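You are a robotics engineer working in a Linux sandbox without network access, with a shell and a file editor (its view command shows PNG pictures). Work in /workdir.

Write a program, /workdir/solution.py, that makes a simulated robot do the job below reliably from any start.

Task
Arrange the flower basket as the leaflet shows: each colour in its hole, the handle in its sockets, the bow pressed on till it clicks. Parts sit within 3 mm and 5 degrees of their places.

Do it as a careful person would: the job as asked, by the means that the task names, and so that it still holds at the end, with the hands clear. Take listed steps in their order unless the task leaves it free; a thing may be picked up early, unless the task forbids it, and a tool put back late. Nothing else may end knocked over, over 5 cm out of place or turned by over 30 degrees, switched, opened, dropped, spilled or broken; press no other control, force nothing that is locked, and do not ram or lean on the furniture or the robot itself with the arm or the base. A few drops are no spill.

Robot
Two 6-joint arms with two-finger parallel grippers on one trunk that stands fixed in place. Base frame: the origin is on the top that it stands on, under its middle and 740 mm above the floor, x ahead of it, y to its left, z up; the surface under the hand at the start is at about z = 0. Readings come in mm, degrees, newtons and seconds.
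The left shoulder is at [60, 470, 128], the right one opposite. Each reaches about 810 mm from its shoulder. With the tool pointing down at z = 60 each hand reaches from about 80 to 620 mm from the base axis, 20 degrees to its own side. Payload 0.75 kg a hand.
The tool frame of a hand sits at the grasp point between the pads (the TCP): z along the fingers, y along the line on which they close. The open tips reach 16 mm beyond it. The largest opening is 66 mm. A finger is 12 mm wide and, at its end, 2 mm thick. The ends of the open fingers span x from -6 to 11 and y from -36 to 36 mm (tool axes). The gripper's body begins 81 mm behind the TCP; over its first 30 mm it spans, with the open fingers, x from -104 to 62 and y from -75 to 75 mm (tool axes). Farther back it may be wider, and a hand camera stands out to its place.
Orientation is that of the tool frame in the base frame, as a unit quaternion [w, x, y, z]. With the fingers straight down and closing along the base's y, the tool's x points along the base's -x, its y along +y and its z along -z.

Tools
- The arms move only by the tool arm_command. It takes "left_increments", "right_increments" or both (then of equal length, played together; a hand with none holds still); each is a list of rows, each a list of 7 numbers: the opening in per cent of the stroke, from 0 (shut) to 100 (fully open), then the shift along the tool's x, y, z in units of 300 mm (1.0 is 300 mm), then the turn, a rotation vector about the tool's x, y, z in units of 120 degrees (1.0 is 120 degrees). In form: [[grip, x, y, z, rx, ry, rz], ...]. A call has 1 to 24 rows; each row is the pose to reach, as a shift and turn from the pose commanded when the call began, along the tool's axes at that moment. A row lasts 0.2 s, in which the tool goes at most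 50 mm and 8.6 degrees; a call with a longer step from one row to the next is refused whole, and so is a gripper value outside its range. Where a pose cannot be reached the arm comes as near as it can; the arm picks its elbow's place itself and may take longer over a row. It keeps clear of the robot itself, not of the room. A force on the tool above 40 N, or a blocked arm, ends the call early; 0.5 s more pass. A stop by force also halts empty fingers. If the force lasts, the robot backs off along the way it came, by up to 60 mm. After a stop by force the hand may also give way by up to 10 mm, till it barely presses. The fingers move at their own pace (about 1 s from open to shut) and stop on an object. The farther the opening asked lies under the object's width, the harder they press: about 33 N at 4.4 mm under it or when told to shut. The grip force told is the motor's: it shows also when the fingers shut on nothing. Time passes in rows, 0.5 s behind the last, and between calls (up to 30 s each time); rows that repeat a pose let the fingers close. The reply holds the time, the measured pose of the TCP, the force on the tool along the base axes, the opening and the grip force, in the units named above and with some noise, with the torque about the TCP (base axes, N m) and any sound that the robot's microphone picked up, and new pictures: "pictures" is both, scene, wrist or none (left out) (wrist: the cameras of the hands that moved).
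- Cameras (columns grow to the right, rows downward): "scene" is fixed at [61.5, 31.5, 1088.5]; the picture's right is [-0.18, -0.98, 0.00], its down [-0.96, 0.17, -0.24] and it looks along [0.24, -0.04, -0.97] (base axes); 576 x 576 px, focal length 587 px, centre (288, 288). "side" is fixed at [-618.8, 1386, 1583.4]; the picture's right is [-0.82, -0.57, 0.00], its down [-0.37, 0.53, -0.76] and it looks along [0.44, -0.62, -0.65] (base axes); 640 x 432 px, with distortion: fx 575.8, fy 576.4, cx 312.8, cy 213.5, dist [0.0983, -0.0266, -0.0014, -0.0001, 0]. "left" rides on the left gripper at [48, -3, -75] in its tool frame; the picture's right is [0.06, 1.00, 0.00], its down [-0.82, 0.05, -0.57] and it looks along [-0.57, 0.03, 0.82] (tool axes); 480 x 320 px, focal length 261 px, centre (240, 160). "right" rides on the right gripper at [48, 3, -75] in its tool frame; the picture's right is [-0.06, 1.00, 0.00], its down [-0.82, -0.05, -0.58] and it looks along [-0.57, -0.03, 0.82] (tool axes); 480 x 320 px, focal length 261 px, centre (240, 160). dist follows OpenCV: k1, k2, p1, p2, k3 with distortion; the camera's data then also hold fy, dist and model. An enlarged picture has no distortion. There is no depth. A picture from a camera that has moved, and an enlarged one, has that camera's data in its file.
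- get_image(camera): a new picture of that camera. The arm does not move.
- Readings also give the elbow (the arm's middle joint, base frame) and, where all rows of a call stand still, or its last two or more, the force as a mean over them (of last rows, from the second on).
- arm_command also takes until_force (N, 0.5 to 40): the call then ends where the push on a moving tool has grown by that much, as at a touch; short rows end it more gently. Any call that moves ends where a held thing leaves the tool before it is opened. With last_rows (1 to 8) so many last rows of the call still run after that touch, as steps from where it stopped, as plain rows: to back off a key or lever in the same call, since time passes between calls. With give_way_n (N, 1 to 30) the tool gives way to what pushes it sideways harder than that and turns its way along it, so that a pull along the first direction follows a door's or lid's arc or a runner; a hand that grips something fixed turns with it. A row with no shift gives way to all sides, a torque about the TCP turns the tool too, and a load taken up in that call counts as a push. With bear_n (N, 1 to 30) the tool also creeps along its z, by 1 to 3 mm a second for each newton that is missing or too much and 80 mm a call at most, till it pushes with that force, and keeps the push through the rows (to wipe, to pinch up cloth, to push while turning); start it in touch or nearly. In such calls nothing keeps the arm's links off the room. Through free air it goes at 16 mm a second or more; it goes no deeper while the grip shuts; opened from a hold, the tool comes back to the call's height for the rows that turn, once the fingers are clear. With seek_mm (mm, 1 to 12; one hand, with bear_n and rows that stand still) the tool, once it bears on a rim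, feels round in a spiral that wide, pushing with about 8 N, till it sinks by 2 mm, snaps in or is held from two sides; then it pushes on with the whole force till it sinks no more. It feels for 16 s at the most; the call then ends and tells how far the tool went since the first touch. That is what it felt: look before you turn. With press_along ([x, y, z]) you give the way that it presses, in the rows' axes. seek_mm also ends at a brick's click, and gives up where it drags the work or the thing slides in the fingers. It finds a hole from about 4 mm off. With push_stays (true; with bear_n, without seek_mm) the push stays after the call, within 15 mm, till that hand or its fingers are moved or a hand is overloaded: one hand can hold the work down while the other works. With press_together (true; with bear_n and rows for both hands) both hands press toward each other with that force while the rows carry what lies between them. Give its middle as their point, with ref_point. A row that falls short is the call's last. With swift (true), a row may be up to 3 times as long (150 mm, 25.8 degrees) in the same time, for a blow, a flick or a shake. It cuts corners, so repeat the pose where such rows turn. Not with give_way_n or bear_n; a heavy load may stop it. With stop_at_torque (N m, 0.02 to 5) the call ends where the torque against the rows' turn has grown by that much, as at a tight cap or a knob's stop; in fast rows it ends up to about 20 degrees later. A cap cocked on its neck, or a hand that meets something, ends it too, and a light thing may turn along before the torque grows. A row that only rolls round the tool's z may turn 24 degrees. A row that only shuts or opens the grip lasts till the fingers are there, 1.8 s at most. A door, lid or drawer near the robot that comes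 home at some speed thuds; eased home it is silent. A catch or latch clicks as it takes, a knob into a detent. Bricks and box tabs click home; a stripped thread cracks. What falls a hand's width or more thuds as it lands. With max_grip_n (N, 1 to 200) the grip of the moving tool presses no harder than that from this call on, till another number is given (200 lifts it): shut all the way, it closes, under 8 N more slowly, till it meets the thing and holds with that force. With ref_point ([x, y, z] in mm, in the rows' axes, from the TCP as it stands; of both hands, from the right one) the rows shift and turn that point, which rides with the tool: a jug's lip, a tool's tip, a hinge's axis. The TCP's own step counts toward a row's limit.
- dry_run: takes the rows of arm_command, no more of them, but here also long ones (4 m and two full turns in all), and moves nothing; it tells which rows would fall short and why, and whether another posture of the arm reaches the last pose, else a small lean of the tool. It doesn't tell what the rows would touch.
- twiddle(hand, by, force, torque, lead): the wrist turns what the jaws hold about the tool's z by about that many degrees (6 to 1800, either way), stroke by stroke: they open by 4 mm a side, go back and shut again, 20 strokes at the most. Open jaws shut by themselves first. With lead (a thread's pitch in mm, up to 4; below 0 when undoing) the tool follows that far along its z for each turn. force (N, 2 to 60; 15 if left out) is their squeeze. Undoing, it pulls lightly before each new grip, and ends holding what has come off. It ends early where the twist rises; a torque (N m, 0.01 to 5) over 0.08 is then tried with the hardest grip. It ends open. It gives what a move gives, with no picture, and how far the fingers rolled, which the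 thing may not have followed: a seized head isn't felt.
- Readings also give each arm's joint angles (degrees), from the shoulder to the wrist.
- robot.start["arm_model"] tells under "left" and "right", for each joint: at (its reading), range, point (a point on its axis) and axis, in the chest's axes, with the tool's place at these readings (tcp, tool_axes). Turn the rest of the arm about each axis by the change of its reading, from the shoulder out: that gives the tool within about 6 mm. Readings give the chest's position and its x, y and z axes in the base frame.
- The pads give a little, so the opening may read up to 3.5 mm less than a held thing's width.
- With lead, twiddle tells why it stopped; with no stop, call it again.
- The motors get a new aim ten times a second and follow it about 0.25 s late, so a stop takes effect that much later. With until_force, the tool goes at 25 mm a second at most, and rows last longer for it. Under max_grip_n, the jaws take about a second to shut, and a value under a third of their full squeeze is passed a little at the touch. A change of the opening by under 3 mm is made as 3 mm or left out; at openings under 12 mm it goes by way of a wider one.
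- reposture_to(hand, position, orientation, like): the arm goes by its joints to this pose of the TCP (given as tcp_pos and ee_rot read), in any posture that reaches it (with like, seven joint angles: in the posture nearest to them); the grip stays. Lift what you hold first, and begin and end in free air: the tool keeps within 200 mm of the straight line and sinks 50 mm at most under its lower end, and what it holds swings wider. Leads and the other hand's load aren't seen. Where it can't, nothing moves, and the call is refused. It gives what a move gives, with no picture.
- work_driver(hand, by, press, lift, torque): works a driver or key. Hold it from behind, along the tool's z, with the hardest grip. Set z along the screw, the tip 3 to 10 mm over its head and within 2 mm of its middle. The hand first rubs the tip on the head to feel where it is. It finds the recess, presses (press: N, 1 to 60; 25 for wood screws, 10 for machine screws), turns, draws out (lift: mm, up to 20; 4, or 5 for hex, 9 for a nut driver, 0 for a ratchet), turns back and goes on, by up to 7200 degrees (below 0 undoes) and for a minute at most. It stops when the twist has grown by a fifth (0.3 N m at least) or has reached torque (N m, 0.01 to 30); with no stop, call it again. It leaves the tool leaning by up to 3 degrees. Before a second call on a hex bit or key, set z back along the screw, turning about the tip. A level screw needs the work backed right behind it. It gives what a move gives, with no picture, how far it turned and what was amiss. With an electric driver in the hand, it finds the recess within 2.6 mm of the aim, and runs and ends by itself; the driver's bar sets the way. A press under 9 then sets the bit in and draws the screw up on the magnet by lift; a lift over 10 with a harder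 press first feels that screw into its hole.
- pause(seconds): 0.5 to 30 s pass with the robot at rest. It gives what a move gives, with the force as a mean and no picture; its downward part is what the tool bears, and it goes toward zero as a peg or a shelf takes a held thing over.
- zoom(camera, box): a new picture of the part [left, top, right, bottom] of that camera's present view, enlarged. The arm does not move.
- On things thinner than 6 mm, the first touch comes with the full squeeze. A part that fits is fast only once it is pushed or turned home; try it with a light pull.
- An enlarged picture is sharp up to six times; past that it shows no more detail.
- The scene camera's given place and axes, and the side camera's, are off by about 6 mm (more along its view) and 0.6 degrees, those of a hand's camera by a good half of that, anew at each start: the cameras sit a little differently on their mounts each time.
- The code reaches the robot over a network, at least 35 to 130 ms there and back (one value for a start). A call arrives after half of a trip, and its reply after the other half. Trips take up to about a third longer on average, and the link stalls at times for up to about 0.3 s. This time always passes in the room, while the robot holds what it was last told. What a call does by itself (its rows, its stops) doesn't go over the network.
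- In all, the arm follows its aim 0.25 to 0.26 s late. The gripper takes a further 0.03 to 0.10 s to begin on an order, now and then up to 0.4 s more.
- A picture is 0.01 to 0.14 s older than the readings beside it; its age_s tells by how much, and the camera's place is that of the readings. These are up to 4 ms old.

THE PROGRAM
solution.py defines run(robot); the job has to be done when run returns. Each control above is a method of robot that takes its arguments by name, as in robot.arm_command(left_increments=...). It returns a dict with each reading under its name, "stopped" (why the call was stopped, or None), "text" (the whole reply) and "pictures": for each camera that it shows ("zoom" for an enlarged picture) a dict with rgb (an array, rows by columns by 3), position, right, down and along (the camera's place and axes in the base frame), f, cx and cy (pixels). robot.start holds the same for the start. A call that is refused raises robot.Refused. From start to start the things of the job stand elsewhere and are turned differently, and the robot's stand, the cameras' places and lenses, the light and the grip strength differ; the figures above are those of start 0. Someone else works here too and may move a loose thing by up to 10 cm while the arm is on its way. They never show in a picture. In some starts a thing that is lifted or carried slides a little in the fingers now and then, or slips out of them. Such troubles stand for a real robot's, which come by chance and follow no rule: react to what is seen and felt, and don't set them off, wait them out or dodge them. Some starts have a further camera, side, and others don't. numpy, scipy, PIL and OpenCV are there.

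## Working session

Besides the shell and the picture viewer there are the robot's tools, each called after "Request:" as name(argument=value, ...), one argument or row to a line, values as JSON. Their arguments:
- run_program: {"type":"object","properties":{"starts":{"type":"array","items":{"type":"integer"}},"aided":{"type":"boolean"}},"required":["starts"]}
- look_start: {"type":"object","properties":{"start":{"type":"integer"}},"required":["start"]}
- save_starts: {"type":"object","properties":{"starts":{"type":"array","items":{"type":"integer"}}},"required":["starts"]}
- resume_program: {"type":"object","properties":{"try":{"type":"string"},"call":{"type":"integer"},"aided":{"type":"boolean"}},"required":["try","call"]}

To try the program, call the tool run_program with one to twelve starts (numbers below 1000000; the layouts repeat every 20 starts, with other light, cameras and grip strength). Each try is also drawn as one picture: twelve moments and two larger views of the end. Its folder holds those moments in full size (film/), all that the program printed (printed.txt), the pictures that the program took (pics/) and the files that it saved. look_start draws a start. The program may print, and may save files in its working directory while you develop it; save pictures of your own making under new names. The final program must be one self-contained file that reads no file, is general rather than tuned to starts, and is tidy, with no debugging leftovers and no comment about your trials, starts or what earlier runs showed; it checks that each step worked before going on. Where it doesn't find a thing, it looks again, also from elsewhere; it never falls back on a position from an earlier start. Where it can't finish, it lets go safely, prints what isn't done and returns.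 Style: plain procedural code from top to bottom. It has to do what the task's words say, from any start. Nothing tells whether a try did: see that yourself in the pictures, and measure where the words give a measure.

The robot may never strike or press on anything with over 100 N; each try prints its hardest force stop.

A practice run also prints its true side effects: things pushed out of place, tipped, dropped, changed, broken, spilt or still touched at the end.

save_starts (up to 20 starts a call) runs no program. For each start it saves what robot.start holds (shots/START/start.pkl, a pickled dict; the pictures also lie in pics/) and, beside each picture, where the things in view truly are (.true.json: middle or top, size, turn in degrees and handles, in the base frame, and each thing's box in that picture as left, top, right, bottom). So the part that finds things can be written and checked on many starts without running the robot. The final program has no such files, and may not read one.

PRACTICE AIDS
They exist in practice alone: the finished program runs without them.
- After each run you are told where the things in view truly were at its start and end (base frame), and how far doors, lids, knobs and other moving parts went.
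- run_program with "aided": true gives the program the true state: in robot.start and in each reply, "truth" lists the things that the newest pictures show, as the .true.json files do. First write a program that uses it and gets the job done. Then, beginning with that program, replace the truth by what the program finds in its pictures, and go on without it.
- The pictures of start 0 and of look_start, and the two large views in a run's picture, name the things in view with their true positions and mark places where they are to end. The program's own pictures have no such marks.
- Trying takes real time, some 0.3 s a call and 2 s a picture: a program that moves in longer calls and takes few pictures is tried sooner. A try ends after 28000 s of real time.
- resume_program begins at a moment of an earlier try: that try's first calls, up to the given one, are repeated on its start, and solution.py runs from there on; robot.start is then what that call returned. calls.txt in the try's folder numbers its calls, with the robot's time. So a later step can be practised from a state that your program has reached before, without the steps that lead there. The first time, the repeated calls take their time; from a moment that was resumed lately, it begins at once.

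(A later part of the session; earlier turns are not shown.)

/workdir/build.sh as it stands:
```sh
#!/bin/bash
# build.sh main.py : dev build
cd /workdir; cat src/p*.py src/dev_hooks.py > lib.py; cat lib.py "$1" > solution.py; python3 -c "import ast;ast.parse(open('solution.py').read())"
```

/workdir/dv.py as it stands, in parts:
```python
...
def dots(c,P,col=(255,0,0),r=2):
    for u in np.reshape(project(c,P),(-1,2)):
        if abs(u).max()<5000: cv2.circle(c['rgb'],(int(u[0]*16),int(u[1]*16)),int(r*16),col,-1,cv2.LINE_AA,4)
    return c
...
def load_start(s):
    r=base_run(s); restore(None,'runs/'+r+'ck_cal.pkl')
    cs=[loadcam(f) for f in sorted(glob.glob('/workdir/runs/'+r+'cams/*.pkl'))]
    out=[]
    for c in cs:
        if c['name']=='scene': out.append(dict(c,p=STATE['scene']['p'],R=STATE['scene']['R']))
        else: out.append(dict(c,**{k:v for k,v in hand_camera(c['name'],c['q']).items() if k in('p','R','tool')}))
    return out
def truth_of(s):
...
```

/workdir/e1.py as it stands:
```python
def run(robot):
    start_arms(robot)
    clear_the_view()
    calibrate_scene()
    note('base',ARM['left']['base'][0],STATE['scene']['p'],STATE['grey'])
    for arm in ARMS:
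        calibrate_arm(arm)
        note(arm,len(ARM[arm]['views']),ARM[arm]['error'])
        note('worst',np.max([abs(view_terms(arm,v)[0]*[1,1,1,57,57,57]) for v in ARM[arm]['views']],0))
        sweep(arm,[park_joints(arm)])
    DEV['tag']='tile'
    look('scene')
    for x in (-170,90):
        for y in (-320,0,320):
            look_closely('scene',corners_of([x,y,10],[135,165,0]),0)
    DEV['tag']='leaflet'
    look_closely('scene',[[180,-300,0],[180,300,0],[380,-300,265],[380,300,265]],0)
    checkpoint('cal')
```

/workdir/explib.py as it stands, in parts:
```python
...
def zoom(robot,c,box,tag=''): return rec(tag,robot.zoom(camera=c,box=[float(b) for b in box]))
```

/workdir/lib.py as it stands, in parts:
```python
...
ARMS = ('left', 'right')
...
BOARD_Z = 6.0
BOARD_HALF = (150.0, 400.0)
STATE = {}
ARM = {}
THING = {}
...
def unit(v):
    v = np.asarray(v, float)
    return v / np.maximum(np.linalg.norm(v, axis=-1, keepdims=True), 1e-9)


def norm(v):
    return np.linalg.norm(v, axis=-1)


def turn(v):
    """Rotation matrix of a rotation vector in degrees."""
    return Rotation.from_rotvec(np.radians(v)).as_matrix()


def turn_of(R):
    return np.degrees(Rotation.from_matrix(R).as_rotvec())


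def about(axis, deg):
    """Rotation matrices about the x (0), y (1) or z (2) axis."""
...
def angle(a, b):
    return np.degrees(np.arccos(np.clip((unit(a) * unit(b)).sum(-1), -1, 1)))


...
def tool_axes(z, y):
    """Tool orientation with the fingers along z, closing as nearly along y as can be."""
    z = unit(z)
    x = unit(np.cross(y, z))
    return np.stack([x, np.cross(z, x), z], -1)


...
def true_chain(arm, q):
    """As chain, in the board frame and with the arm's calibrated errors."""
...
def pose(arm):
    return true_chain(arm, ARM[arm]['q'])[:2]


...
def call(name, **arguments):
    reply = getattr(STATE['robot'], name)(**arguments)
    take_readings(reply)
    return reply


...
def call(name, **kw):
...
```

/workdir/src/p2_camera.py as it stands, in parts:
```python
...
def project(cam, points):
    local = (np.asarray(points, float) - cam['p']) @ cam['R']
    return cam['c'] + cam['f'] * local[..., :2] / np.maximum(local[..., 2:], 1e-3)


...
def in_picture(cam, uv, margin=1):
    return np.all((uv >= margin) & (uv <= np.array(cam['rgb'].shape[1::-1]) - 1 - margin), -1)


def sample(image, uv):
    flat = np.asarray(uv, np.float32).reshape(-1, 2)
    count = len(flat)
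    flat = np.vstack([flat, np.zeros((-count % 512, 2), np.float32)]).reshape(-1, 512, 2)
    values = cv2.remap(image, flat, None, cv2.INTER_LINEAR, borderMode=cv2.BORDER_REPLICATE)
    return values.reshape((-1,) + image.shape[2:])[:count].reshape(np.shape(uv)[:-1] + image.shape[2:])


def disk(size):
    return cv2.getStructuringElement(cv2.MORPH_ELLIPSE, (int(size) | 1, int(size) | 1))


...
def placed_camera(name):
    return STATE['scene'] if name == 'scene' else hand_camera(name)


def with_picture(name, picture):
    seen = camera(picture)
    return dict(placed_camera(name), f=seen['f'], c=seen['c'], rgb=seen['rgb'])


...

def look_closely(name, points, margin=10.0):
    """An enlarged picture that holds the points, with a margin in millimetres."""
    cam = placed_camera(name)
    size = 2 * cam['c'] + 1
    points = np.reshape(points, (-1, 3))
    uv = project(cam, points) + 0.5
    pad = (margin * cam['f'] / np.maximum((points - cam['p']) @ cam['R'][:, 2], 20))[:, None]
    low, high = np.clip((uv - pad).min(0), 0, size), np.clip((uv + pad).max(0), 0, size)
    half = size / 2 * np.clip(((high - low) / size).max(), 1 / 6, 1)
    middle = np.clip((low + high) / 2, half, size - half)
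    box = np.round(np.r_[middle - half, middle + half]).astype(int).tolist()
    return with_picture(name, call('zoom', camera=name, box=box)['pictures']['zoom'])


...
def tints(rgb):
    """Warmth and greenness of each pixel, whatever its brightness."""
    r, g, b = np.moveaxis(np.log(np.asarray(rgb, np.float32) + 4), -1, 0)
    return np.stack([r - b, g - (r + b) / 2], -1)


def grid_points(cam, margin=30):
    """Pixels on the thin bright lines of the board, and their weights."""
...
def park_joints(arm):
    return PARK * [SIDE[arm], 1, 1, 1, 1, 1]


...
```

View /workdir/pics/a.png

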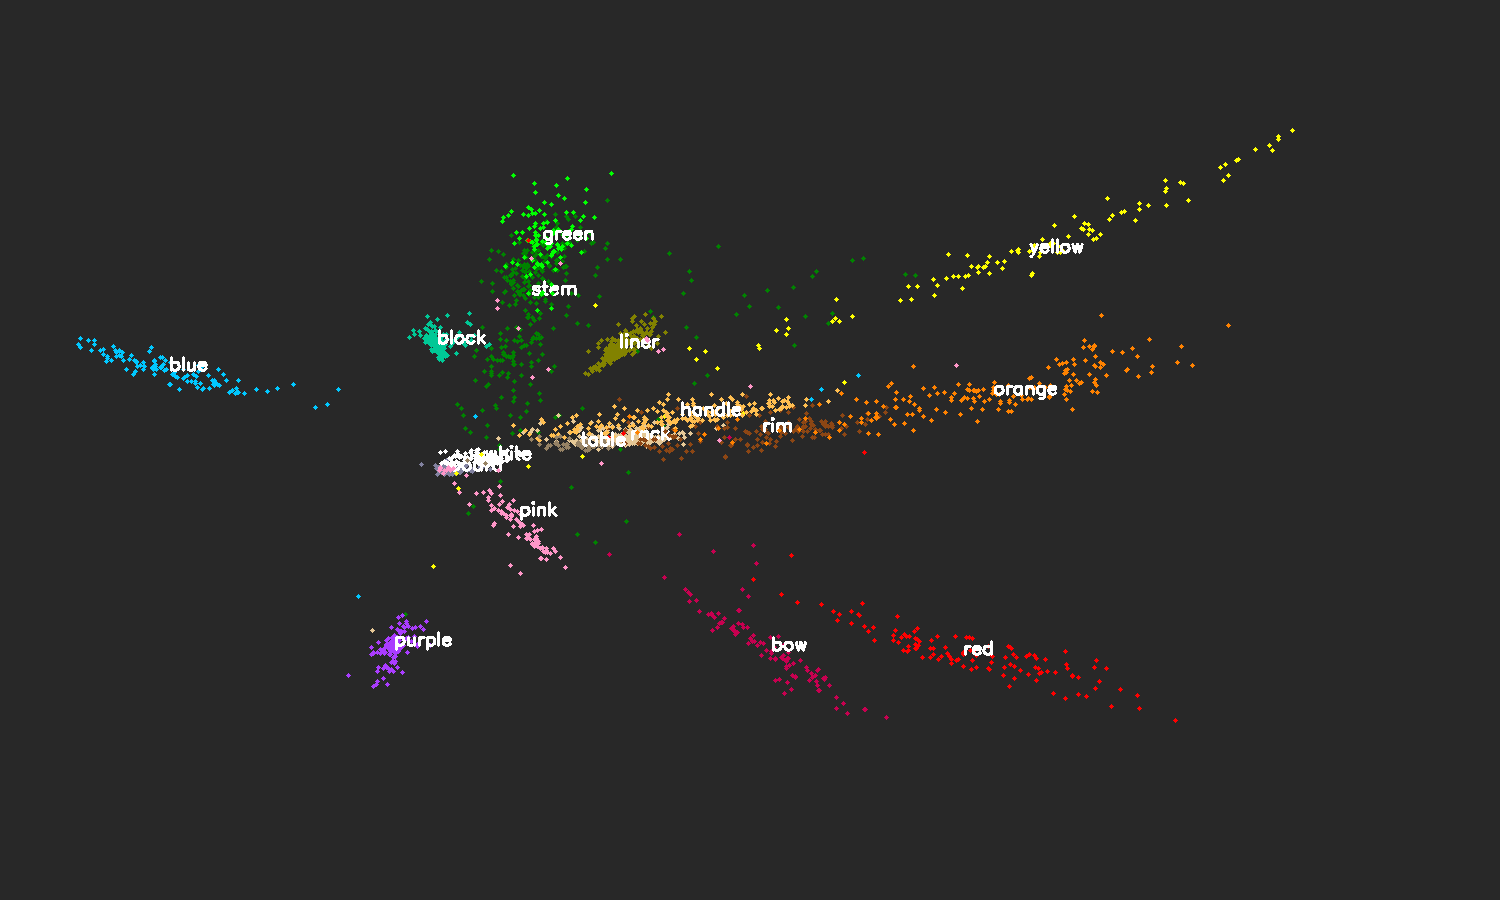

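```bash
cd /workdir && git init -q 2>/dev/null; cat > src/p2_shapes.py <<'E'
# ---------------------------------------------------------------- the parts

# The holes of the stem block as the leaflet fills them: the near row from the left, then the far row.
HOLES = {'red': (-16, 48), 'yellow': (-16, 16), 'blue': (-16, -16), 'pink': (-16, -48),
         'white': (16, 48), 'purple': (16, 16), 'green': (16, -16), 'orange': (16, -48)}
STEM = {name: 61.5 if x < 0 else 89.5 for name, (x, _) in HOLES.items()}
RACK_HOLES = [np.array([75.0, s * y, 38]) for s in (1, -1) for y in (165, 220, 275, 330)]
HOLE_DEPTH = 28.0
LINER_Z = 44.5
BLOCK_RISE = 18.5
SPAN, LEG, PIN, STUD_FOOT, STUD_TOP = 75.5, 139.0, 18.5, 5.0, 14.5
STAND = np.array([-35.0, -250, 29.5])
ARCH = [(0, 0), (20, -1), (35, -4.5), (45, -9.5), (55, -18.5), (62, -28.5), (69, -48.5), (73, -68.5), (SPAN, -95), (SPAN, -131)]
SLOPE = about(1, -54.4)


def box(middle, half, R=np.eye(3), radius=0.0):
    """A solid: a box, padded by radius."""
    return np.array(middle, float), R, np.array(half, float), radius


def rod(a, b, radius):
    a, b = np.array(a, float), np.array(b, float)
    return box((a + b) / 2, [0, 0, norm(b - a) / 2], tool_axes(b - a, [0.6, 0.64, 0.48]), radius)


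def edge(a, b, step=6.0, radius=0.0):
    """Outline points (place, tangent, radius, facing). Seen from above, the thing lies to their right."""
    a, b = np.array(a, float), np.array(b, float)
    count = max(1, round(norm(b - a) / step))
    return [[*(a + (b - a) * (i + 0.5) / count), *unit(b - a), radius, 0, 0, 0] for i in range(count)]


def tube(a, b, radius, step=6.0):
    return edge(a, b, step, radius) + edge(b, a, step, radius)


def rim(middle, radius, count, hole=False):
    spokes = about(2, np.arange(count) * 360 / count)
    return [[*(middle + radius * R[:, 0]), *(R[:, 1] if hole else -R[:, 1]), 0, 0, 0, 0] for R in spokes]


def ball(middle, radius, count, facing=(0, 0, 0)):
    i = np.arange(count) + 0.5
    height = 1 - 2 * i / count
    ways = np.column_stack([np.sqrt(1 - height ** 2) * np.cos(2.4 * i), np.sqrt(1 - height ** 2) * np.sin(2.4 * i), height])
    return [[*middle, *way, radius, *facing] for way in ways]


def loop(corners, step):
    return [point for a, b in zip(corners, corners[1:] + corners[:1]) for point in edge(a, b, step)]


def oblong(x, y):
    return [(x, y, 0), (x, -y, 0), (-x, -y, 0), (-x, y, 0)]


def flower_shape(name):
    """From the middle of the head, with the stem along -z."""
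    tip = -STEM[name]
    stem = tube([0, 0, -14], [0, 0, -24], 4.75, 3) + tube([0, 0, -28], [0, 0, tip + 3], 2.5, 3)
    return {'solids': [box([0, 0, 0], [0, 0, 0], radius=11.5), rod([0, 0, -12], [0, 0, -22], 4.8), rod([0, 0, -24], [0, 0, tip + 2.5], 2.5)],
            'outline': [(name, 0.8, ball([0, 0, 0], 11.2, 30)), ('stem', 0.15, stem + ball([0, 0, tip + 1.6], 1.6, 20, -Z))]}


def block_shape():
    """From the middle of its top, long along y."""
    holes = [point for x, y in HOLES.values() for point in rim(np.array([x, y, 0]), 2.8, 8, hole=True)]
    return {'solids': [box([0, 0, -18], [28, 65, 18])], 'outline': [('block', 0.15, holes), ('block', 0.3, loop(oblong(28, 65), 9))]}


def basket_shape():
    """From the middle of its liner's top, long along y."""
    t = np.radians(np.arange(0, 361, 22.5))
    wall = np.column_stack([51 * np.cbrt(np.cos(t)) * abs(np.cos(t)) ** 0.2, 92 * np.cbrt(np.sin(t)) * abs(np.sin(t)) ** 0.2, 0 * t - 13])
    walls = [box((a + b) / 2, [0, 21, norm(b - a) / 2], tool_axes(b - a, Z), 4.5) for a, b in zip(wall, wall[1:])]
    sockets = [point for s in (1, -1) for point in rim(s * SPAN * Y, 3.1, 14, hole=True)]
    return {'solids': walls + [box([0, 0, -20], [42, 80, 20])],
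            'outline': [('liner', 0.3, sockets), ('liner', 0.4, loop(oblong(29, 66)[::-1], 9))]}


def handle_shape():
    """From the middle of the cane at its top, spanning along y."""
    spans = [([0, s * a[0], a[1]], [0, s * b[0], b[1]]) for s in (1, -1) for a, b in zip(ARCH, ARCH[1:])]
    solids = [rod(a, b, 5) for a, b in spans] + [rod([0, 0, 0], [0, 0, STUD_TOP - 2.5], 2.5)]
    ends = tube([0, 0, STUD_FOOT + 1], [0, 0, STUD_TOP - 1], 2.5, 2) + ball([0, 0, STUD_TOP - 2], 2.2, 12, Z)
    for y in (SPAN, -SPAN):
        solids += [rod([0, y, -128], [0, y, 4 - LEG], 5.5), rod([0, y, -LEG], [0, y, 3 - LEG - PIN], 3)]
        ends += tube([0, y, 7 - LEG], [0, y, -LEG], 5.7, 2.5) + tube([0, y, -LEG - 2], [0, y, 2 - LEG - PIN], 2.8, 2)
        ends += ball([0, y, 2 - LEG - PIN], 2.1, 16, -Z)
    cane = [point for a, b in spans for point in tube(a, b, 4.7, 8)]
    return {'solids': solids, 'outline': [('handle', 0.5, cane), ('handle', 0.15, ends)]}


def bow_shape():
    """From the middle of the knot's underside, with the loops along y."""
    solids = [box([0, 0, 8], [2, 2, 3], radius=5)]
    loops = []
    for s in (1, -1):
        solids += [box([0, s * 13, 8], [1, 3, 1], radius=5), box([0, s * 23, 8], [7, 3, 3], radius=3.5)]
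        corners = [(-s * 4.3, s * 8, 9), (-s * 10.8, s * 28.5, 9), (s * 10.8, s * 28.5, 9), (s * 4.3, s * 8, 9)]
        loops += [point for a, b in zip(corners, corners[1:]) for point in edge(a, b, 3.5)]
    return {'solids': solids, 'outline': [('bow', 0.6, loops), ('bow', 0.3, rim(15 * Z, 6.8, 16))]}


def leaflet_shape():
    """From the middle of its foot."""
    foot, up = 215 * Y + 2 * Z, 150 * SLOPE[:, 0]
    sheet = edge(-foot * [1, 1, -1], foot, 14) + edge(foot, foot + up, 8) + edge(-foot * [1, 1, -1] + up, -foot * [1, 1, -1], 8)
    return {'solids': [box(SLOPE @ [160, 0, -30], [160, 215, 30], SLOPE, 4)], 'outline': [('white', 1.0, sheet)]}


SHAPE = {name: flower_shape(name) for name in HOLES}
SHAPE.update(block=block_shape(), basket=basket_shape(), handle=handle_shape(), bow=bow_shape(), leaflet=leaflet_shape())
FLOOR = [box([0, 0, -50], [2000, 2000, 50]), box([0, 0, 0], [*BOARD_HALF, BOARD_Z])]
FIXTURES = [box([75, s * 247.5, 19], [15, 100, 19]) for s in (1, -1)] + [box(STAND * [1, 1, 0.5], [15, 92, STAND[2] / 2])]

# A finger's section at each depth: z, least and most x, inner and outer face from the opening.
FINGER = np.array([[16.5, -1.5, 8, 0, 1.5], [0, -8, 11.5, 1.5, 9], [-20, -16, 15.5, 3.5, 19], [-38, -23, 21, 5.5, 27],
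                   [-55, -29, 29, 7.5, 29], [-74, -21, 21, 8, 29]])
GRIPPER_BODY = ([[x, y, -91, 22] for x in (-18, 8) for y in range(-63, 64, 18)]
                + [[x, y, z, 28] for x, z in ((-78, -118), (-92, -110)) for y in (-6, 6)]
                + [[50, 0, -84, 17], [33, 0, -86, 12], [-52, 0, -122, 22], [-3, 0, -120, 42], [0, 0, -160, 46], [0, 0, -200, 44]])


def finger_points(opening):
    """Points on the two fingers, in the tool frame."""
    points = []
    for z in (16.5, 12, 7, 1, -6, -14, -23, -33, -44, -55, -68):
        x0, x1, inner, outer = [np.interp(-z, -FINGER[:, 0], column) for column in FINGER.T[1:]]
        points += [[x, opening / 2 + y, z] for x in np.linspace(x0, x1, 3 if z > -10 else 4) for y in (inner, outer)]
    return np.array([points, np.array(points) * [1, -1, 1]])


def placed(solids, p, R):
    return [(p + R @ middle, R @ axes, half, radius) for middle, axes, half, radius in solids]


def as_spheres(solids):
    spheres = []
    for middle, R, half, radius in solids:
        steps = [np.linspace(-h, h, int(np.ceil(2 * h / (16 if half.min() > 10 else 9))) + 1) for h in half]
        spheres += [[*(middle + R @ point), radius] for point in itertools.product(*steps)]
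    return np.array(spheres)


def where(name):
    """The pose of a thing, held or not."""
    for arm in ARMS:
        if ARM[arm]['load'] and ARM[arm]['load'][0] == name:
            p, R = pose(arm)
            return p + R @ ARM[arm]['load'][1], R @ ARM[arm]['load'][2]
    return THING[name]['p'], THING[name]['R']


# ---------------------------------------------------------------- keeping clear

def arm_spheres(arm, q, opening, load=None):
    """Middles and radii of spheres that cover the arm, and what it holds, at each of the joint readings."""
    fingers = finger_points(opening).reshape(-1, 3)
    spheres = [np.column_stack([fingers, 0 * fingers[:, 0]]), GRIPPER_BODY]
    if load:
        spheres.append(as_spheres(placed(SHAPE[load[0]]['solids'], load[1], load[2])))
    spheres = np.vstack(spheres)
    p, R, P, _ = true_chain(arm, np.atleast_2d(q))
    links = [P[:, 2] + t * (P[:, k] - P[:, 2]) for k, parts in ((0, (0.15, 0.3, 0.45)), (3, np.arange(0, 0.9, 0.14))) for t in parts]
    middles = np.concatenate([p[:, None] + spheres[:, :3] @ np.swapaxes(R, 1, 2), np.stack(links, 1)], 1)
    return middles, np.r_[spheres[:, 3], np.full(len(links), 42.0)]


def arm_solids(arm, q=None, extra=0.0):
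    p, R, P, _ = true_chain(arm, ARM[arm]['q'] if q is None else q)
    hand = [box([-5, 0, -90], [28, 72, 13], radius=5), rod([-80, 0, -116], [-90, 0, -112], 30), rod([-80, 0, -120], [48, 0, -86], 15),
            rod([0, 0, -120], [0, 0, -200], 42)]
    for y in (ARM[arm]['width'] / 2, -ARM[arm]['width'] / 2):
        out = np.sign(y)
        hand += [rod([3, y + out, 13], [2, y + 5 * out, -2], 4.5), rod([2, y + 6 * out, -6], [0, y + 12 * out, -25], 10),
                 box([0, y + 18 * out, -52], [16, 1, 16], radius=11)]
    solids = placed(hand, p, R) + [rod(P[0], P[2], 40), rod(P[2], P[3], 38)]
    return [(middle, axes, half, radius + extra) for middle, axes, half, radius in solids]


def obstacles(but=()):
    """The solids of the fixtures and of all things, without the floor and the arms."""
    solids = FIXTURES + [rod(STATE['pole'], STATE['pole'] + 1000 * Z, 28), rod(STATE['pole'], STATE['pole'] + 30 * Z, 58)]
    for arm in ARMS:
        foot = ARM[arm]['base'][0] * [1, 1, 0]
        solids += [rod(foot, foot + 100 * Z, 68), box(foot, [70, 70, 0], radius=36)]
    for name in THING:
        if name not in but:
            solids += placed(SHAPE[name]['solids'], *where(name))
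    return solids


def clearance(middles, radii, solids, enough=30.0):
    """The least gap between each set of spheres and the solids, if it is under enough."""
    gaps = np.full(len(middles), enough)
    if not len(middles):
        return gaps
    radii = np.broadcast_to(radii, middles.shape[1:2])
    low, high = middles.min(0) - radii[:, None], middles.max(0) + radii[:, None]
    for middle, R, half, radius in solids:
        size = abs(R) @ half + radius + enough
        near = np.all((high > middle - size) & (low < middle + size), 1)
        if near.any():
            beyond = abs((middles[:, near] - middle) @ R) - half
            gap = np.sqrt((np.maximum(beyond, 0) ** 2).sum(-1)) + np.minimum(beyond.max(-1), 0) - radii[near]
            gaps = np.minimum(gaps, gap.min(1) - radius)
    return gaps


def in_sight(eyes, points, solids):
    """The gap that each line from an eye to a point leaves to the solids; its last few millimetres do not count."""
    eyes, points = np.broadcast_arrays(np.atleast_2d(eyes), np.atleast_2d(points))
    steps = 3 + np.arange(1, 44) ** 1.55
    way = unit(eyes - points)[:, None] * np.minimum(steps, norm(eyes - points)[:, None] - 25)[..., None]
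    return clearance(points[:, None] + way, 0.0, solids, 10.0)

E
git mv src/p2_camera.py src/p3_camera.py 2>/dev/null || mv src/p2_camera.py src/p3_camera.py
cat > src/p4_seeing.py <<'E'
# ---------------------------------------------------------------- seeing the parts

# Each colour as a direction in the plane of tints, its spread in degrees and its least strength.
COLOURS = {'red': (-21, 6, 0.6), 'yellow': (21, 4, 0.6), 'blue': (163, 11, 0.25), 'pink': (-50, 12, 0.09),
           'purple': (-114, 11, 0.2), 'green': (73, 10, 0.25), 'orange': (8, 4, 0.9), 'stem': (73, 10, 0.22),
           'block': (108, 11, 0.17), 'liner': (39, 9, 0.25), 'handle': (12, 7, 0.22), 'bow': (-32, 7, 0.4)}


def colour_image(cam, colour):
    """The picture, with a fourth channel that tells how much each pixel is of this colour."""
    images = cam.setdefault('images', {})
    if colour not in images:
        smooth = cv2.GaussianBlur(cam['rgb'].astype(np.float32), (0, 0), 0.8)
        tint = tints(smooth) - STATE['neutral'][cam['name']]
        light = smooth.max(-1)
        if colour == 'white':
            share = np.exp(-(tint[..., 0] / 0.17) ** 2 - (tint[..., 1] / 0.07) ** 2) * np.clip(light / 60 - 1, 0, 1)
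        else:
            hue, spread, least = COLOURS[colour]
            along, across = np.moveaxis(tint @ about(2, hue)[:2, :2], -1, 0)
            width = np.hypot(0.045, along * np.radians(spread))
            share = np.exp(-(across / width) ** 4 / 16) * np.clip(2 * along / least - 1, 0, 1) * np.clip(light / 14 - 1, 0, 1)
        images[colour] = np.dstack([smooth, share]).astype(np.float32)
    return images[colour]


def silhouette(points, eye):
    """Where outline points appear from the eye, their outward normals, and which of them count."""
    points = np.asarray(points)
    sight = unit(points[:, :3] - eye[..., None, :])
    across = np.cross(sight, points[:, 3:6])
    normals = unit(across)
    facing = (normals * points[:, 7:]).sum(-1) >= 0.6 * norm(points[:, 7:]) * norm(np.cross(sight, points[:, 7:]))
    return points[:, :3] + points[:, 6:7] * normals, normals, facing & (norm(across) > 0.12)


def edge_strength(inside, just_inside, just_outside, outside):
    return inside[..., 3] * (1 - 0.7 * outside[..., 3]) * norm(just_inside[..., :3] - just_outside[..., :3])


def match(name, cam, p, R, width=2.0):
    """How well the picture shows the thing at each of these poses, from 0 to 1."""
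    eye = np.einsum('nij,ni->nj', R, cam['p'] - p)
    scores = []
    for colour, _, points in SHAPE[name]['outline']:
        P, N, counts = silhouette(points, eye)
        uv = project(cam, p[:, None] + np.stack([P - width * N, P + width * N]) @ np.swapaxes(R, 1, 2))
        inside, outside = sample(colour_image(cam, colour), uv)
        strength = np.minimum(edge_strength(inside, inside, outside, outside) / 30, 1)
        scores.append((strength * counts * in_picture(cam, uv[0])).sum(1) / np.maximum(counts.sum(1), 1))
    return np.prod(np.array(scores) + 0.02, 0) ** (1 / len(scores))


def edge_offsets(cam, colour, P, N, reach):
    """How far along its normal each outline point finds an edge of this colour, and how surely."""
    pixel = np.median(norm(P - cam['p'])) / cam['f']
    step = max(pixel / 2, reach / 16)
    near, far = max(1, round(1.2 * pixel / step)), max(2, round(max(2.2 * pixel, 0.7) / step))
    count = int(np.ceil(max(reach, 1.5 * pixel) / step)) + 1
    offsets = np.arange(-count - far, count + far + 1) * step
    profile = sample(colour_image(cam, colour), project(cam, P[:, None] + offsets[:, None] * N[:, None]))
    parts = [profile[:, far + k:len(offsets) - far + k] for k in (-far, -near, near, far)]
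    offsets = offsets[far:-far]
    strength = edge_strength(*parts)
    contrast = norm(parts[1][..., :3] - parts[2][..., :3])
    peaks = (contrast[:, 1:-1] >= contrast[:, :-2]) & (contrast[:, 1:-1] >= contrast[:, 2:])
    best = 1 + (strength[:, 1:-1] * peaks * np.exp(-(offsets[1:-1] / (count * step)) ** 2)).argmax(1)
    each = np.arange(len(P))
    a, b, c = contrast[each, best - 1], contrast[each, best], contrast[each, best + 1]
    shift = np.clip((c - a) / np.maximum(2 * (2 * b - a - c), 1e-3), -0.5, 0.5)
    return offsets[best] + shift * step, np.minimum(strength[each, best] / 10, 1) * peaks[each, best - 1], pixel


def unhidden(name, cam, p, R):
    """The outline's parts, with only the points that this camera can see."""
    solids = obstacles(but=[name]) + [solid for arm in ARMS if arm != cam['name'] for solid in arm_solids(arm, cam['arms'][arm])]
    if name in ('block', 'basket'):
        solids = [solid for solid in solids if clearance(p[None, None], 0.0, [solid])[0] > 1]
    if name in HOLES:
        solids += placed([box([0, 0, 0], [0, 0, 0], radius=10.0)], p, R)
    parts = []
    for colour, rough, points in SHAPE[name]['outline']:
        P, _, counts = silhouette(points, (cam['p'] - p) @ R)
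        P = p + P @ R.T
        uv = project(cam, P)
        seen = counts & in_picture(cam, uv, 3) & (sample(finger_mask(cam), uv) == 0)
        seen[seen] = in_sight(cam['p'], P[seen], solids) > 0
        parts.append((colour, rough, np.asarray(points)[seen]))
    return parts


def fit_outline(name, views, p, R, doubt, reaches=(3, 2, 1.2, 0.8, 0.8), axes=np.eye(3), start=None):
    """Fits a thing, thought to be at this pose give or take doubt (mm, degrees), to its edges in the views.

    Returns the pose, the share of its outline that each view confirms, and the pose's covariance.
    """
    both = np.kron(np.eye(2), axes)
    prior = both @ np.diag(1 / np.r_[doubt[:3], np.radians(doubt[3:])] ** 2) @ both.T
    p0, R0 = p, R
    p, R = start or (p, R)
    outlines = [unhidden(name, cam, p, R) for cam in views]
    for reach in reaches:
        H, g, shares = prior.copy(), prior @ np.r_[p0 - p, np.radians(turn_of(R0 @ R.T))], []
        for cam, parts in zip(views, outlines):
            rows, found = [np.zeros((0, 7))], []
            for colour, rough, points in parts:
                if len(points):
                    P, N, _ = silhouette(points, (cam['p'] - p) @ R)
                    P, N = P @ R.T, N @ R.T
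                    offset, sure, pixel = edge_offsets(cam, colour, p + P, N, reach + 1.5 * rough)
                    error = np.hypot(0.4 * pixel, rough)
                    weight = sure / (1 + (offset / (1.5 * error + 0.7 * max(reach - 0.8, 0.2))) ** 2) ** 2
                    rows.append(np.column_stack([N, np.cross(P, N), offset]) * (np.sqrt(weight) / (1.5 * error))[:, None])
                    found += list(sure * (abs(offset) < 2 * error + 0.4))
            M = np.vstack(rows).T @ np.vstack(rows)
            M -= M[:, :3] @ np.linalg.solve(M[:3, :3] + np.eye(3) / 0.3 ** 2, M[:3])
            H, g = H + M[:6, :6], g + M[:6, 6]
            shares.append(np.sum(found) / max(len(found), 12))
        step = np.linalg.solve(H, g)
        p, R = p + step[:3], turn(np.degrees(step[3:])) @ R
    return p, R, np.array(shares), np.linalg.inv(H)


def floor_height(p):
    return BOARD_Z * np.all(abs(p[..., :2]) < BOARD_HALF, -1)


def spots_of(cam, colour, height, size):
    """Places, this high above the floor, round which the picture shows a patch of the colour."""
    xs, ys = np.arange(-380, 300, 3.0), np.arange(-540, 540, 3.0)
    P = np.stack([*np.meshgrid(xs, ys, indexing='ij'), np.zeros((len(xs), len(ys)))], -1)
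    P[..., 2] = floor_height(P) + height
    uv = project(cam, P)
    share = sample(colour_image(cam, colour), uv)[..., 3] * in_picture(cam, uv) * (sample(finger_mask(cam), uv) == 0)
    kernel = disk(size / 3).astype(np.float32)
    share = cv2.filter2D(share.astype(np.float32), -1, kernel / kernel.sum())
    P = P[(share > 0.35) & (share > 0.85 * cv2.dilate(share, disk(9)))]
    return P[clearance(P[:, None], 0.0, placed(SHAPE['leaflet']['solids'], *where('leaflet')), 5.0) > 0]


def guesses(name, cam):
    """Poses in which the thing may be: a list of places, each with the orientations to try there."""
    yaws = about(2, np.arange(0, 360, 6.0))
    if name == 'leaflet':
        P = [[x, y, 0] for x in range(140, 240, 3) for y in range(-180, 181, 4)]
        return [(np.array(P, float), about(2, np.arange(-6, 6.1, 1.5)), np.zeros(3))]
    if name in HOLES:
        holes = RACK_HOLES + [THING['block']['p'] + THING['block']['R'] @ [x, y, 0] for x, y in HOLES.values() if 'block' in THING]
        standing = (np.array(holes) - HOLE_DEPTH * Z, turn([[a, b, 0] for a in (-2, 0, 2) for b in (-2, 0, 2)]), STEM[name] * Z)
        lying = np.concatenate([yaws @ about(1, tilt) for tilt in (80.0, 110.0, 145.0)])
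        if name == 'white':
            return [standing, (spots_of(cam, 'stem', 8, 6), lying[:len(yaws)], 19 * Z)]
        return [standing, (spots_of(cam, name, 11, 13), lying, np.zeros(3))]
    if name == 'handle':
        return [(STAND[None], about(1, np.arange(-9, 9.1, 0.5)), LEG * Z)]
    colour, height, size = {'block': ('block', 36, 44), 'basket': ('liner', LINER_Z - BOARD_Z, 56), 'bow': ('bow', 8, 7)}[name]
    return [(spots_of(cam, colour, height, size), about(2, np.arange(-90, 90, 4.0)), -8.0 * Z * (name == 'bow'))]


def best_guess(name, cam):
    """The pose at which the picture shows the thing best, and how well."""
    best = (0.0, None, None)
    random = np.random.default_rng(0)
    for places, turns, offset in guesses(name, cam):
        places = places[::len(places) * len(turns) // 90000 + 1]
        R = np.tile(turns, (len(places), 1, 1))
        p = np.repeat(places, len(turns), 0) + R @ offset
        if not len(p):
            continue
        scores = np.concatenate([match(name, cam, p[i:i + 3000], R[i:i + 3000]) for i in range(0, len(p), 3000)])
        for spread in (1.5, 1.0, 0.6):
            top = np.repeat(np.argsort(-scores)[:6], 60)
            jitter = random.normal(0, spread, (len(top), 6)) * (np.arange(len(top)) % 60 > 0)[:, None]
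            p, R = p[top] + jitter[:, :3] * [1, 1, 0], about(2, jitter[:, 5] * (0.3 if name in ('leaflet', 'handle') else 1.5)) @ R[top]
            scores = match(name, cam, p, R)
        k = scores.argmax()
        best = max(best, (scores[k], p[k], R[k]), key=lambda b: b[0])
    return best

E
python3 - <<'E'
import re
s=open('/workdir/src/p3_camera.py').read()
s=s.replace("""    return dict(placed_camera(name), f=seen['f'], c=seen['c'], rgb=seen['rgb'])
""","""    return dict(placed_camera(name), f=seen['f'], c=seen['c'], rgb=seen['rgb'], arms={arm: ARM[arm]['q'] for arm in ARMS})


def finger_mask(cam, margin=2.0):
    \"\"\"The pixels that a hand's own fingers may hide.\"\"\"
    mask = np.zeros(cam['rgb'].shape[:2], np.uint8)
    if cam['name'] != 'scene':
        p, R = cam['tool']
        for points in finger_points(cam['width']):
            uv = project(cam, p + points[points[:, 2] > -50] @ R.T)
            hull = cv2.convexHull(np.clip(uv, -9000, 9000).astype(np.int32))
            cv2.fillConvexPoly(mask, hull, 1)
            cv2.polylines(mask, [hull], True, 1, int(2 * margin * cam['f'] / 100) + 1)
    return mask
""")
s=s.replace("""def look_closely(name, points, margin=10.0):""","""def zoom(name, frame):
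    return with_picture(name, call('zoom', camera=name, box=np.round(frame).astype(int).tolist())['pictures']['zoom'])


def look_closely(name, points, margin=10.0):""")
s=s.replace("""    box = np.round(np.r_[middle - half, middle + half]).astype(int).tolist()
    return with_picture(name, call('zoom', camera=name, box=box)['pictures']['zoom'])""","""    return zoom(name, np.r_[middle - half, middle + half])""")
open('/workdir/src/p3_camera.py','w').write(s)
E
./build.sh e1.py; cat >> dv.py <<'E'
def load_scene(s):
    cs=load_start(s)
    for c in cs: c['arms']={a:park_joints(a) for a in ARMS}
    STATE['neutral']={'scene':tints(STATE['grey'])+[.08,.02]}
    THING.clear()
    return cs
def draw(c,name,p,R,col=(255,0,255),r=1):
    for colour,_,pts in SHAPE[name]['outline']:
        P,N,ok=silhouette(pts,(c['p']-p)@R); dots(c,p+P[ok]@R.T,col,r)
    return c
def crop(c,p,half,size=200):
    uv=project(c,p); h=half*c['f']/norm(c['p']-p); s=size/2/h
    M=np.array([[s,0,size/2-s*uv[0]],[0,s,size/2-s*uv[1]]])
    return dict(c,rgb=cv2.warpAffine(c['rgb'],M,(size,size),flags=cv2.INTER_CUBIC),f=c['f']*s,c=(c['c']-uv)*s+size/2,images={})
E
cat > t10.py <<'E'
from dv import *
import sys
for s in map(int,sys.argv[1:]):
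    cs=load_scene(s); T=truth_of(s); t0=time.time()
    tiles=[c for c in cs if c['tag']=='tile']; leaf=[c for c in cs if c['tag']=='leaflet']
    out=[]
    for name in ['leaflet','basket','block','handle','bow']+list(HOLES):
        res=[(best_guess(name,c),c) for c in (leaf if name=='leaflet' else tiles[1:])]
        (sc,p,R),c=max(res,key=lambda r:r[0][0])
        if p is None: out.append(name+' NONE'); continue
        THING[name]={'p':p,'R':R}
        others=[r[0][0] for r in res if r[0][1] is not None and norm(r[0][1]-p)>10]
        p,R,sh,_=fit_outline(name,[c],p,R,np.array([3,3,1,3,3,4]) if name in HOLES else np.array([3,3,.5,.5,.5,3]) if name!='handle' else np.array([9,1,1,.3,3,.3]))
        THING[name]={'p':p,'R':R}
        t=T.get(name)
        if name in HOLES: e='%.1f/%.0f'%(norm(p-t['head']),angle(R[:,2],t['up']))
        elif t is None: e='?'
        else: e='%.1f/%.0f'%(norm((p-t['c']+[95*(name=='leaflet'),0,0])[:2]),(np.degrees(np.arctan2(R[1,1],R[0,1]))-t['yaw']+90)%180-90)
        out.append('%s %s(%.2f,%.2f,%.2f)'%(name[:3],e,sc,max(others+[0]),sh[0]))
    print(s,'%.0fs'%(time.time()-t0),' '.join(out),flush=True)
E
python3 t10.py 0 6 15
```

```text
0 14s lea 70.9/1(0.57,0.00,0.56) bas 0.3/0(0.59,0.44,0.70) blo 0.1/0(0.67,0.00,0.80) han 0.2/-0(0.75,0.21,0.93) bow 0.2/-1(0.43,0.29,0.42) red 1.8/1(1.02,0.38,1.00) yel 1.4/29(0.98,0.25,0.92) blu 2.9/48(1.02,0.08,1.00) pin 1.3/2(1.02,0.13,0.94) whi 1.2/1(0.62,0.43,0.73) pur 91.6/146(0.55,0.30,0.40) gre 91.0/146(0.89,0.64,0.77) ora 144.0/145(0.54,0.48,0.47)
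6 17s lea 8.9/0(0.52,0.00,0.45) bas 0.3/-0(0.53,0.39,0.67) blo 0.5/1(0.71,0.12,0.81) han 2.4/0(0.64,0.02,0.88) bow 0.9/46(0.42,0.30,0.34) red 1.1/4(0.99,0.45,0.92) yel 1.4/27(0.89,0.48,0.77) blu 2.8/9(0.64,0.17,0.88) pin 2.5/3(1.00,0.66,0.97) whi 0.7/1(0.76,0.45,0.91) pur 117.4/108(0.86,0.12,0.77) gre 116.1/111(0.97,0.51,0.84) ora 112.0/112(0.87,0.50,0.72)
15 18s lea 47.3/-3(0.62,0.00,0.48) bas 6.4/-0(0.52,0.45,0.57) blo 0.2/-0(0.57,0.00,0.24) han 0.8/0(0.76,0.22,0.93) bow 3.6/-1(0.46,0.26,0.45) red 1.3/1(1.02,0.43,1.00) yel 16.9/40(0.95,0.37,0.92) blu 1.6/2(1.02,0.28,0.98) pin 28.3/73(0.95,0.67,0.94) whi 182.0/78(0.45,0.31,0.46) pur 84.7/145(0.68,0.22,0.58) gre 0.6/4(0.87,0.50,1.00) ora 168.9/148(0.44,0.28,0.52)
```

```bash
cd /workdir && python3 - <<'E'
s=open('src/p4_seeing.py').read()
s=s.replace("""        images[colour] = np.dstack([smooth, share]).astype(np.float32)
    return images[colour]
""","""        images[colour] = np.dstack([smooth + 0.5, 255 * share * (finger_mask(cam) == 0)]).astype(np.uint8)
    return images[colour]


def colours_at(cam, colour, uv):
    return sample(colour_image(cam, colour), uv) * np.float32([1, 1, 1, 1 / 255])
""")
a=s.index('def match('); b=s.index('def edge_offsets')
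s=s[:a]+'''def match(name, views, p, R, width=2.0):
    """How well the pictures show the thing at each of these poses, from 0 to 1."""
    scores = []
    for colour, _, points in SHAPE[name]['outline']:
        found, sought = np.zeros(len(p)), np.zeros(len(p))
        for cam in views:
            some = in_picture(cam, project(cam, p), -60) | (len(views) == 1) | (name in ('handle', 'leaflet'))
            if not some.any():
                continue
            P, N, counts = silhouette(points, np.einsum('nij,ni->nj', R[some], cam['p'] - p[some]))
            uv = project(cam, p[some, None] + np.stack([P - width * N, P + width * N]) @ np.swapaxes(R[some], 1, 2))
            inside, outside = colours_at(cam, colour, uv)
            counts &= in_picture(cam, uv[0]) & (sample(finger_mask(cam), uv[0]) == 0)
            found[some] += (np.minimum(edge_strength(inside, inside, outside, outside) / 30, 1) * counts).sum(1)
            sought[some] += counts.sum(1)
        scores.append(found / np.maximum(sought, 0.6 * len(points)) + 0.02)
    return np.prod(scores, 0) ** (1 / len(scores))


'''+s[b:]
s=s.replace("profile = sample(colour_image(cam, colour), project(","profile = colours_at(cam, colour, project(")
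s=s.replace("""    share = sample(colour_image(cam, colour), uv)[..., 3] * in_picture(cam, uv) * (sample(finger_mask(cam), uv) == 0)
""","""    share = colours_at(cam, colour, uv)[..., 3] * in_picture(cam, uv)
""")
a=s.index('def guesses(')
s=s[:a]+'''def guesses(name, cam):
    """Kinds of poses in which the thing may be: places, orientations to try at each, and the origin's offset."""
    if name == 'leaflet':
        places = [[x, y, 0] for x in range(140, 240, 3) for y in range(-180, 181, 4)]
        return [(np.array(places, float), about(2, np.arange(-6, 6.1, 1.5)), np.zeros(3))]
    if name in HOLES:
        holes = RACK_HOLES + [THING['block']['p'] + THING['block']['R'] @ [x, y, 0] for x, y in HOLES.values() if 'block' in THING]
        standing = (np.array(holes) - HOLE_DEPTH * Z, turn([[a, b, 0] for a in (-2, 0, 2) for b in (-2, 0, 2)]), STEM[name] * Z)
        yaws = about(2, np.arange(0, 360, 6.0))
        if name == 'white':
            return [standing, (spots_of(cam, 'stem', 8, 6), yaws @ about(1, 83.0), 19 * Z)]
        heads = spots_of(cam, name, 11, 13)
        return [standing] + [(heads, yaws @ about(1, tilt), np.zeros(3)) for tilt in (80.0, 115.0, 145.0)]
    if name == 'handle':
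        return [(STAND[None], about(1, np.arange(-9, 9.1, 0.5)), LEG * Z)]
    colour, height, size = {'block': ('block', 36, 44), 'basket': ('liner', LINER_Z - BOARD_Z, 56), 'bow': ('bow', 8, 7)}[name]
    return [(spots_of(cam, colour, height, size), about(2, np.arange(-90, 90, 4.0)), -8.0 * Z * (name == 'bow'))]


def looseness(name):
    """How far, in millimetres and degrees, a thing that rests may lie from a guess."""
    kinds = {'leaflet': [3, 3, 0.1, 0.1, 0.1, 1], 'handle': [3, 1, 1, 0.5, 1.5, 0.5], 'basket': [3, 3, 0.1, 0.1, 0.1, 2],
             'block': [3, 3, 0.7, 1, 1, 3], 'bow': [3, 3, 2, 6, 6, 5]}
    return np.array(kinds.get(name, [3, 3, 2, 6, 6, 6]))


def best_guess(name, views, first=None):
    """The pose at which the pictures show the thing best, and how well. The first views suggest the poses."""
    pool = [(THING[name]['p'], THING[name]['R'])] if name in THING else []
    for cam in views[:first]:
        for places, turns, offset in guesses(name, cam):
            places = places[::len(places) * len(turns) // 40000 + 1]
            R = np.tile(turns, (len(places), 1, 1))
            p = np.repeat(places, len(turns), 0) + R @ offset
            scores = np.r_[(*[match(name, [cam], p[i:i + 3000], R[i:i + 3000]) for i in range(0, len(p), 3000)], [])]
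            for _ in range(4):
                if len(p) and scores.max() > 0.15:
                    alike = np.nonzero(norm(p - p[scores.argmax()]) < 15)[0]
                    pool += [(p[k], R[k]) for k in alike[np.argsort(-scores[alike])[:8]]]
                    scores[alike] = 0
    if not pool:
        return 0.0, None, None
    p, R = map(np.array, zip(*pool))
    scores = match(name, views, p, R, 2.5)
    random = np.random.default_rng(0)
    for spread in (0.8, 0.6, 0.4, 0.25):
        top = np.repeat(np.argsort(-scores)[:8], 40)
        jitter = random.normal(0, spread, (len(top), 6)) * looseness(name) * (np.arange(len(top)) % 40 > 0)[:, None]
        p, R = p[top] + jitter[:, :3], turn(jitter[:, 3:]) @ R[top]
        scores = match(name, views, p, R, 1.5 + spread)
    k = scores.argmax()
    return scores[k], p[k], R[k]

'''
open('src/p4_seeing.py','w').write(s)
s=open('src/p3_camera.py').read()
s=s.replace('''    mask = np.zeros(cam['rgb'].shape[:2], np.uint8)
    if cam['name'] != 'scene':
        p, R = cam['tool']
        for points in finger_points(cam['width']):
            uv = project(cam, p + points[points[:, 2] > -50] @ R.T)
            hull = cv2.convexHull(np.clip(uv, -9000, 9000).astype(np.int32))
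            cv2.fillConvexPoly(mask, hull, 1)
            cv2.polylines(mask, [hull], True, 1, int(2 * margin * cam['f'] / 100) + 1)
    return mask
''','''    images = cam.setdefault('images', {})
    if margin not in images:
        images[margin] = mask = np.zeros(cam['rgb'].shape[:2], np.uint8)
        for points in finger_points(cam['width']) if cam['name'] != 'scene' else []:
            uv = project(cam, cam['tool'][0] + points[points[:, 2] > -50] @ cam['tool'][1].T)
            hull = cv2.convexHull(np.clip(uv, -9000, 9000).astype(np.int32))
            cv2.fillConvexPoly(mask, hull, 1)
            cv2.polylines(mask, [hull], True, 1, int(2 * margin * cam['f'] / 100) + 1)
    return images[margin]
''').replace("def finger_mask(cam, margin=2.0)","def finger_mask(cam, margin=1.2)").replace("arms={arm: ARM[arm]['q'] for arm in ARMS})","images={},\n                arms={arm: ARM[arm]['q'] for arm in ARMS})")
open('src/p3_camera.py','w').write(s)
s=open('src/p2_shapes.py').read()
a=s.index("    foot, up = 215"); b=s.index("SHAPE = {")
s=s[:a]+'''    left, right, up = np.array([0, 210, 2]), np.array([0, -210, 2]), 110 * SLOPE[:, 0]
    return {'solids': [box(SLOPE @ [160, 0, -30], [160, 212, 30], SLOPE, 4)],
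            'outline': [('white', 1.0, edge(right, left, 14)), ('white', 1.0, edge(left, left + up, 8) + edge(right + up, right, 8))]}


'''+s[b:]
open('src/p2_shapes.py','w').write(s)
s=open('dv.py').read()
s=s.replace("""    STATE['neutral']={'scene':tints(STATE['grey'])+[.08,.02]}
""","""    STATE['neutral']={'scene':tints(STATE['grey'])+[.08,.02]}
    for a in ARMS:
        B=[]
        for c in cs:
            if c['name']==a:
                uv,w=grid_points(c,0); B.append(sample(cv2.medianBlur(c['rgb'],9),uv[sample(finger_mask(c),uv)==0]) if len(uv) else np.zeros((0,3)))
        STATE['neutral'][a]=np.median(tints(np.vstack(B)),0)+[.08,.02]
""")
open('dv.py','w').write(s)
E
./build.sh e1.py; cat > t10.py <<'E'
from dv import *
import sys
BAD={(1,'right'),(5,'left'),(5,'right'),(17,'right')}
ims=[]
for s in map(int,sys.argv[1:]):
    cs=load_scene(s); T=truth_of(s); t0=time.time()
    tiles=[c for c in cs if c['tag']=='tile'][1:]; leaf=[c for c in cs if c['tag']=='leaflet']
    hands=[c for c in cs if c['name']!='scene' and (s,c['name']) not in BAD]
    out=[]
    for name in ['leaflet','basket','block','handle','bow']+list(HOLES):
        views=leaf if name=='leaflet' else tiles+hands
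        sc,p,R=best_guess(name,views,1 if name=='leaflet' else 6)
        if p is None: out.append(name+' NONE'); continue
        THING[name]={'p':p,'R':R}
        t=T.get(name)
        if name in HOLES: e=norm(p-t['head']),angle(R[:,2],t['up'])
        elif t is None: e=0,0
        else: e=norm((p-t['c']+[95*(name=='leaflet'),0,0])[:2]),(np.degrees(np.arctan2(R[1,1],R[0,1]))-t['yaw']+90)%180-90
        bad=e[0]>3.5 or abs(e[1])>6
        out.append('%s %s%.2f'%(name[:3],'!%.1f/%.0f:'%e if bad else '',sc))
        if bad or name=='bow':
            c=max(tiles+leaf,key=lambda c:c['f']*in_picture(c,project(c,p),30)); c=crop(c,p,230 if name=='leaflet' else 90 if name in('basket','block','handle') else 60,250); c['tag']='%d %s'%(s,name); ims.append(draw(c,name,p,R))
    print(s,'%.0fs'%(time.time()-t0),' '.join(out),flush=True)
sheet(ims,6,out='pics/a%s.png'%sys.argv[1])
E
export OMP_NUM_THREADS=1 OPENBLAS_NUM_THREADS=1; python3 t10.py 0 1 2 3 4 5 6 7 8 9 > o1.txt & python3 t10.py 10 11 12 13 14 15 16 17 18 19 > o2.txt; wait; cat o1.txt o2.txt; python3 -c "
from dv import *
sheet([np.array(Image.open(f'pics/a{k}.png')) for k in (0,10)],1)"
```

```text
0 25s lea !67.0/1:0.50 bas 0.80 blo 0.63 han 0.61 bow !2.1/46:0.41 red 0.92 yel !3.2/8:0.64 blu 0.76 pin 0.84 whi !400.3/77:0.43 pur 0.29 gre !2.6/18:0.59 ora !160.8/83:0.29
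1 18s lea !6.4/0:0.46 bas 0.53 blo 0.57 han 0.59 bow 0.55 red !47.0/149:0.63 yel 0.70 blu 0.60 pin 0.62 whi 0.35 pur !85.0/111:0.27 gre !1.3/20:0.64 ora !209.0/124:0.20
2 28s lea !65.4/1:0.48 bas 0.63 blo 0.55 han 0.62 bow !1.0/-45:0.44 red 0.86 yel !1.2/6:0.71 blu 0.74 pin 0.96 whi 0.32 pur !80.8/87:0.23 gre !1.9/19:0.56 ora !176.1/81:0.24
3 27s lea !65.2/-1:0.54 bas !7.0/-0:0.49 blo 0.49 han 0.56 bow 0.51 red 0.50 yel !5.0/13:0.93 blu 0.88 pin 0.95 whi 0.33 pur !182.0/144:0.12 gre !1.4/20:0.57 ora !205.2/76:0.21
4 36s lea !60.2/-0:0.50 bas 0.53 blo 0.63 han 0.58 bow !2.0/-48:0.40 red 0.98 yel 0.84 blu 0.86 pin 0.74 whi !1.6/7:0.38 pur !2.4/8:0.38 gre !215.5/76:0.42 ora 0.45
5 16s lea !3.9/0:0.57 bas !16.2/-1:0.45 blo 0.46 han 0.76 bow !0.8/45:0.43 red !1.3/67:1.02 yel !2.3/12:1.00 blu !2.6/10:1.02 pin !1.3/8:1.00 whi !141.2/76:0.36 pur !85.1/148:0.56 gre !1.5/9:0.93 ora !217.9/120:0.75
6 31s lea 0.53 bas 0.80 blo 0.66 han 0.57 bow !7.7/38:0.32 red 0.93 yel !4.0/2:0.65 blu 0.80 pin 0.81 whi 0.39 pur 0.38 gre !1.2/17:0.62 ora 0.42
7 36s lea 0.48 bas 0.56 blo 0.54 han 0.62 bow !3.0/-46:0.36 red 0.96 yel !3.9/12:0.80 blu 0.80 pin !49.1/173:0.76 whi !91.9/87:0.30 pur 0.28 gre !2.2/19:0.50 ora !158.6/86:0.30
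8 32s lea !127.5/-4:0.48 bas 0.61 blo 0.61 han 0.60 bow !3.6/3:0.48 red 0.60 yel 0.68 blu 0.56 pin 0.62 whi !177.4/91:0.32 pur 0.37 gre 0.53 ora 0.43
9 41s lea !53.2/1:0.55 bas !16.4/2:0.44 blo 0.47 han 0.62 bow !4.8/8:0.52 red !2.8/10:0.60 yel 0.51 blu 0.86 pin 0.98 whi !160.9/84:0.26 pur 0.39 gre 0.53 ora !212.4/86:0.35
10 29s lea !63.9/-0:0.49 bas 0.74 blo 0.62 han 0.63 bow !4.3/44:0.40 red 0.97 yel 0.61 blu 0.70 pin 1.00 whi 0.37 pur 0.40 gre !1.7/17:0.56 ora !2.7/8:0.45
11 26s lea !47.5/0:0.36 bas 0.66 blo 0.59 han 0.59 bow 0.54 red !0.5/21:0.82 yel 0.77 blu 0.87 pin 0.78 whi 0.46 pur 0.33 gre !2.1/12:0.57 ora !81.0/80:0.18
12 33s lea !3.8/1:0.53 bas 0.54 blo 0.59 han 0.59 bow !1.6/44:0.36 red 0.98 yel 0.92 blu 0.90 pin 0.65 whi !473.9/81:0.29 pur 0.39 gre !1.0/21:0.59 ora 0.41
13 35s lea !6.5/-0:0.56 bas 0.48 blo 0.54 han 0.58 bow 0.51 red 0.97 yel 0.77 blu 0.90 pin 0.84 whi !202.2/106:0.37 pur 0.34 gre !166.8/106:0.50 ora 0.39
14 31s lea !51.4/-1:0.52 bas 0.51 blo 0.57 han 0.60 bow 0.54 red 0.88 yel 0.87 blu !5.0/13:0.68 pin !47.7/145:0.89 whi 0.44 pur 0.43 gre !3.3/16:0.48 ora !274.6/84:0.35
15 31s lea 0.55 bas 0.50 blo 0.56 han 0.61 bow !4.3/38:0.34 red 1.00 yel !18.0/41:0.48 blu !2.6/6:0.95 pin !30.6/73:0.81 whi !183.4/84:0.27 pur 0.43 gre !2.2/21:0.62 ora !150.7/115:0.26
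16 30s lea 0.52 bas 0.72 blo 0.56 han 0.58 bow 0.53 red 0.99 yel !2.7/7:0.87 blu 0.66 pin 0.78 whi 0.41 pur !1.0/7:0.37 gre !2.9/14:0.57 ora 0.37
17 25s lea !53.2/0:0.49 bas 0.66 blo 0.65 han 0.69 bow 0.52 red 1.01 yel !2.0/70:0.70 blu 0.79 pin 0.89 whi !399.4/88:0.35 pur !1.7/12:0.41 gre !2.5/20:0.57 ora 0.44
18 33s lea !44.2/-1:0.64 bas 0.68 blo 0.61 han 0.62 bow !2.5/-45:0.42 red 0.69 yel 0.93 blu 0.76 pin 0.87 whi 0.34 pur !82.9/81:0.15 gre !1.4/19:0.53 ora !77.9/81:0.21
19 31s lea 0.50 bas 0.71 blo 0.57 han 0.62 bow 0.56 red !4.3/10:0.81 yel 0.81 blu 0.95 pin 0.97 whi 0.38 pur 0.38 gre !0.5/7:0.63 ora 0.40
```

View /workdir/pics/a.png

```text
read_image /workdir/pics/a.png failed: ret.returncode=1, ret.stderr=b'convert: the picture is 1500x4500 pixels; each side may be at most 4096\n'
```

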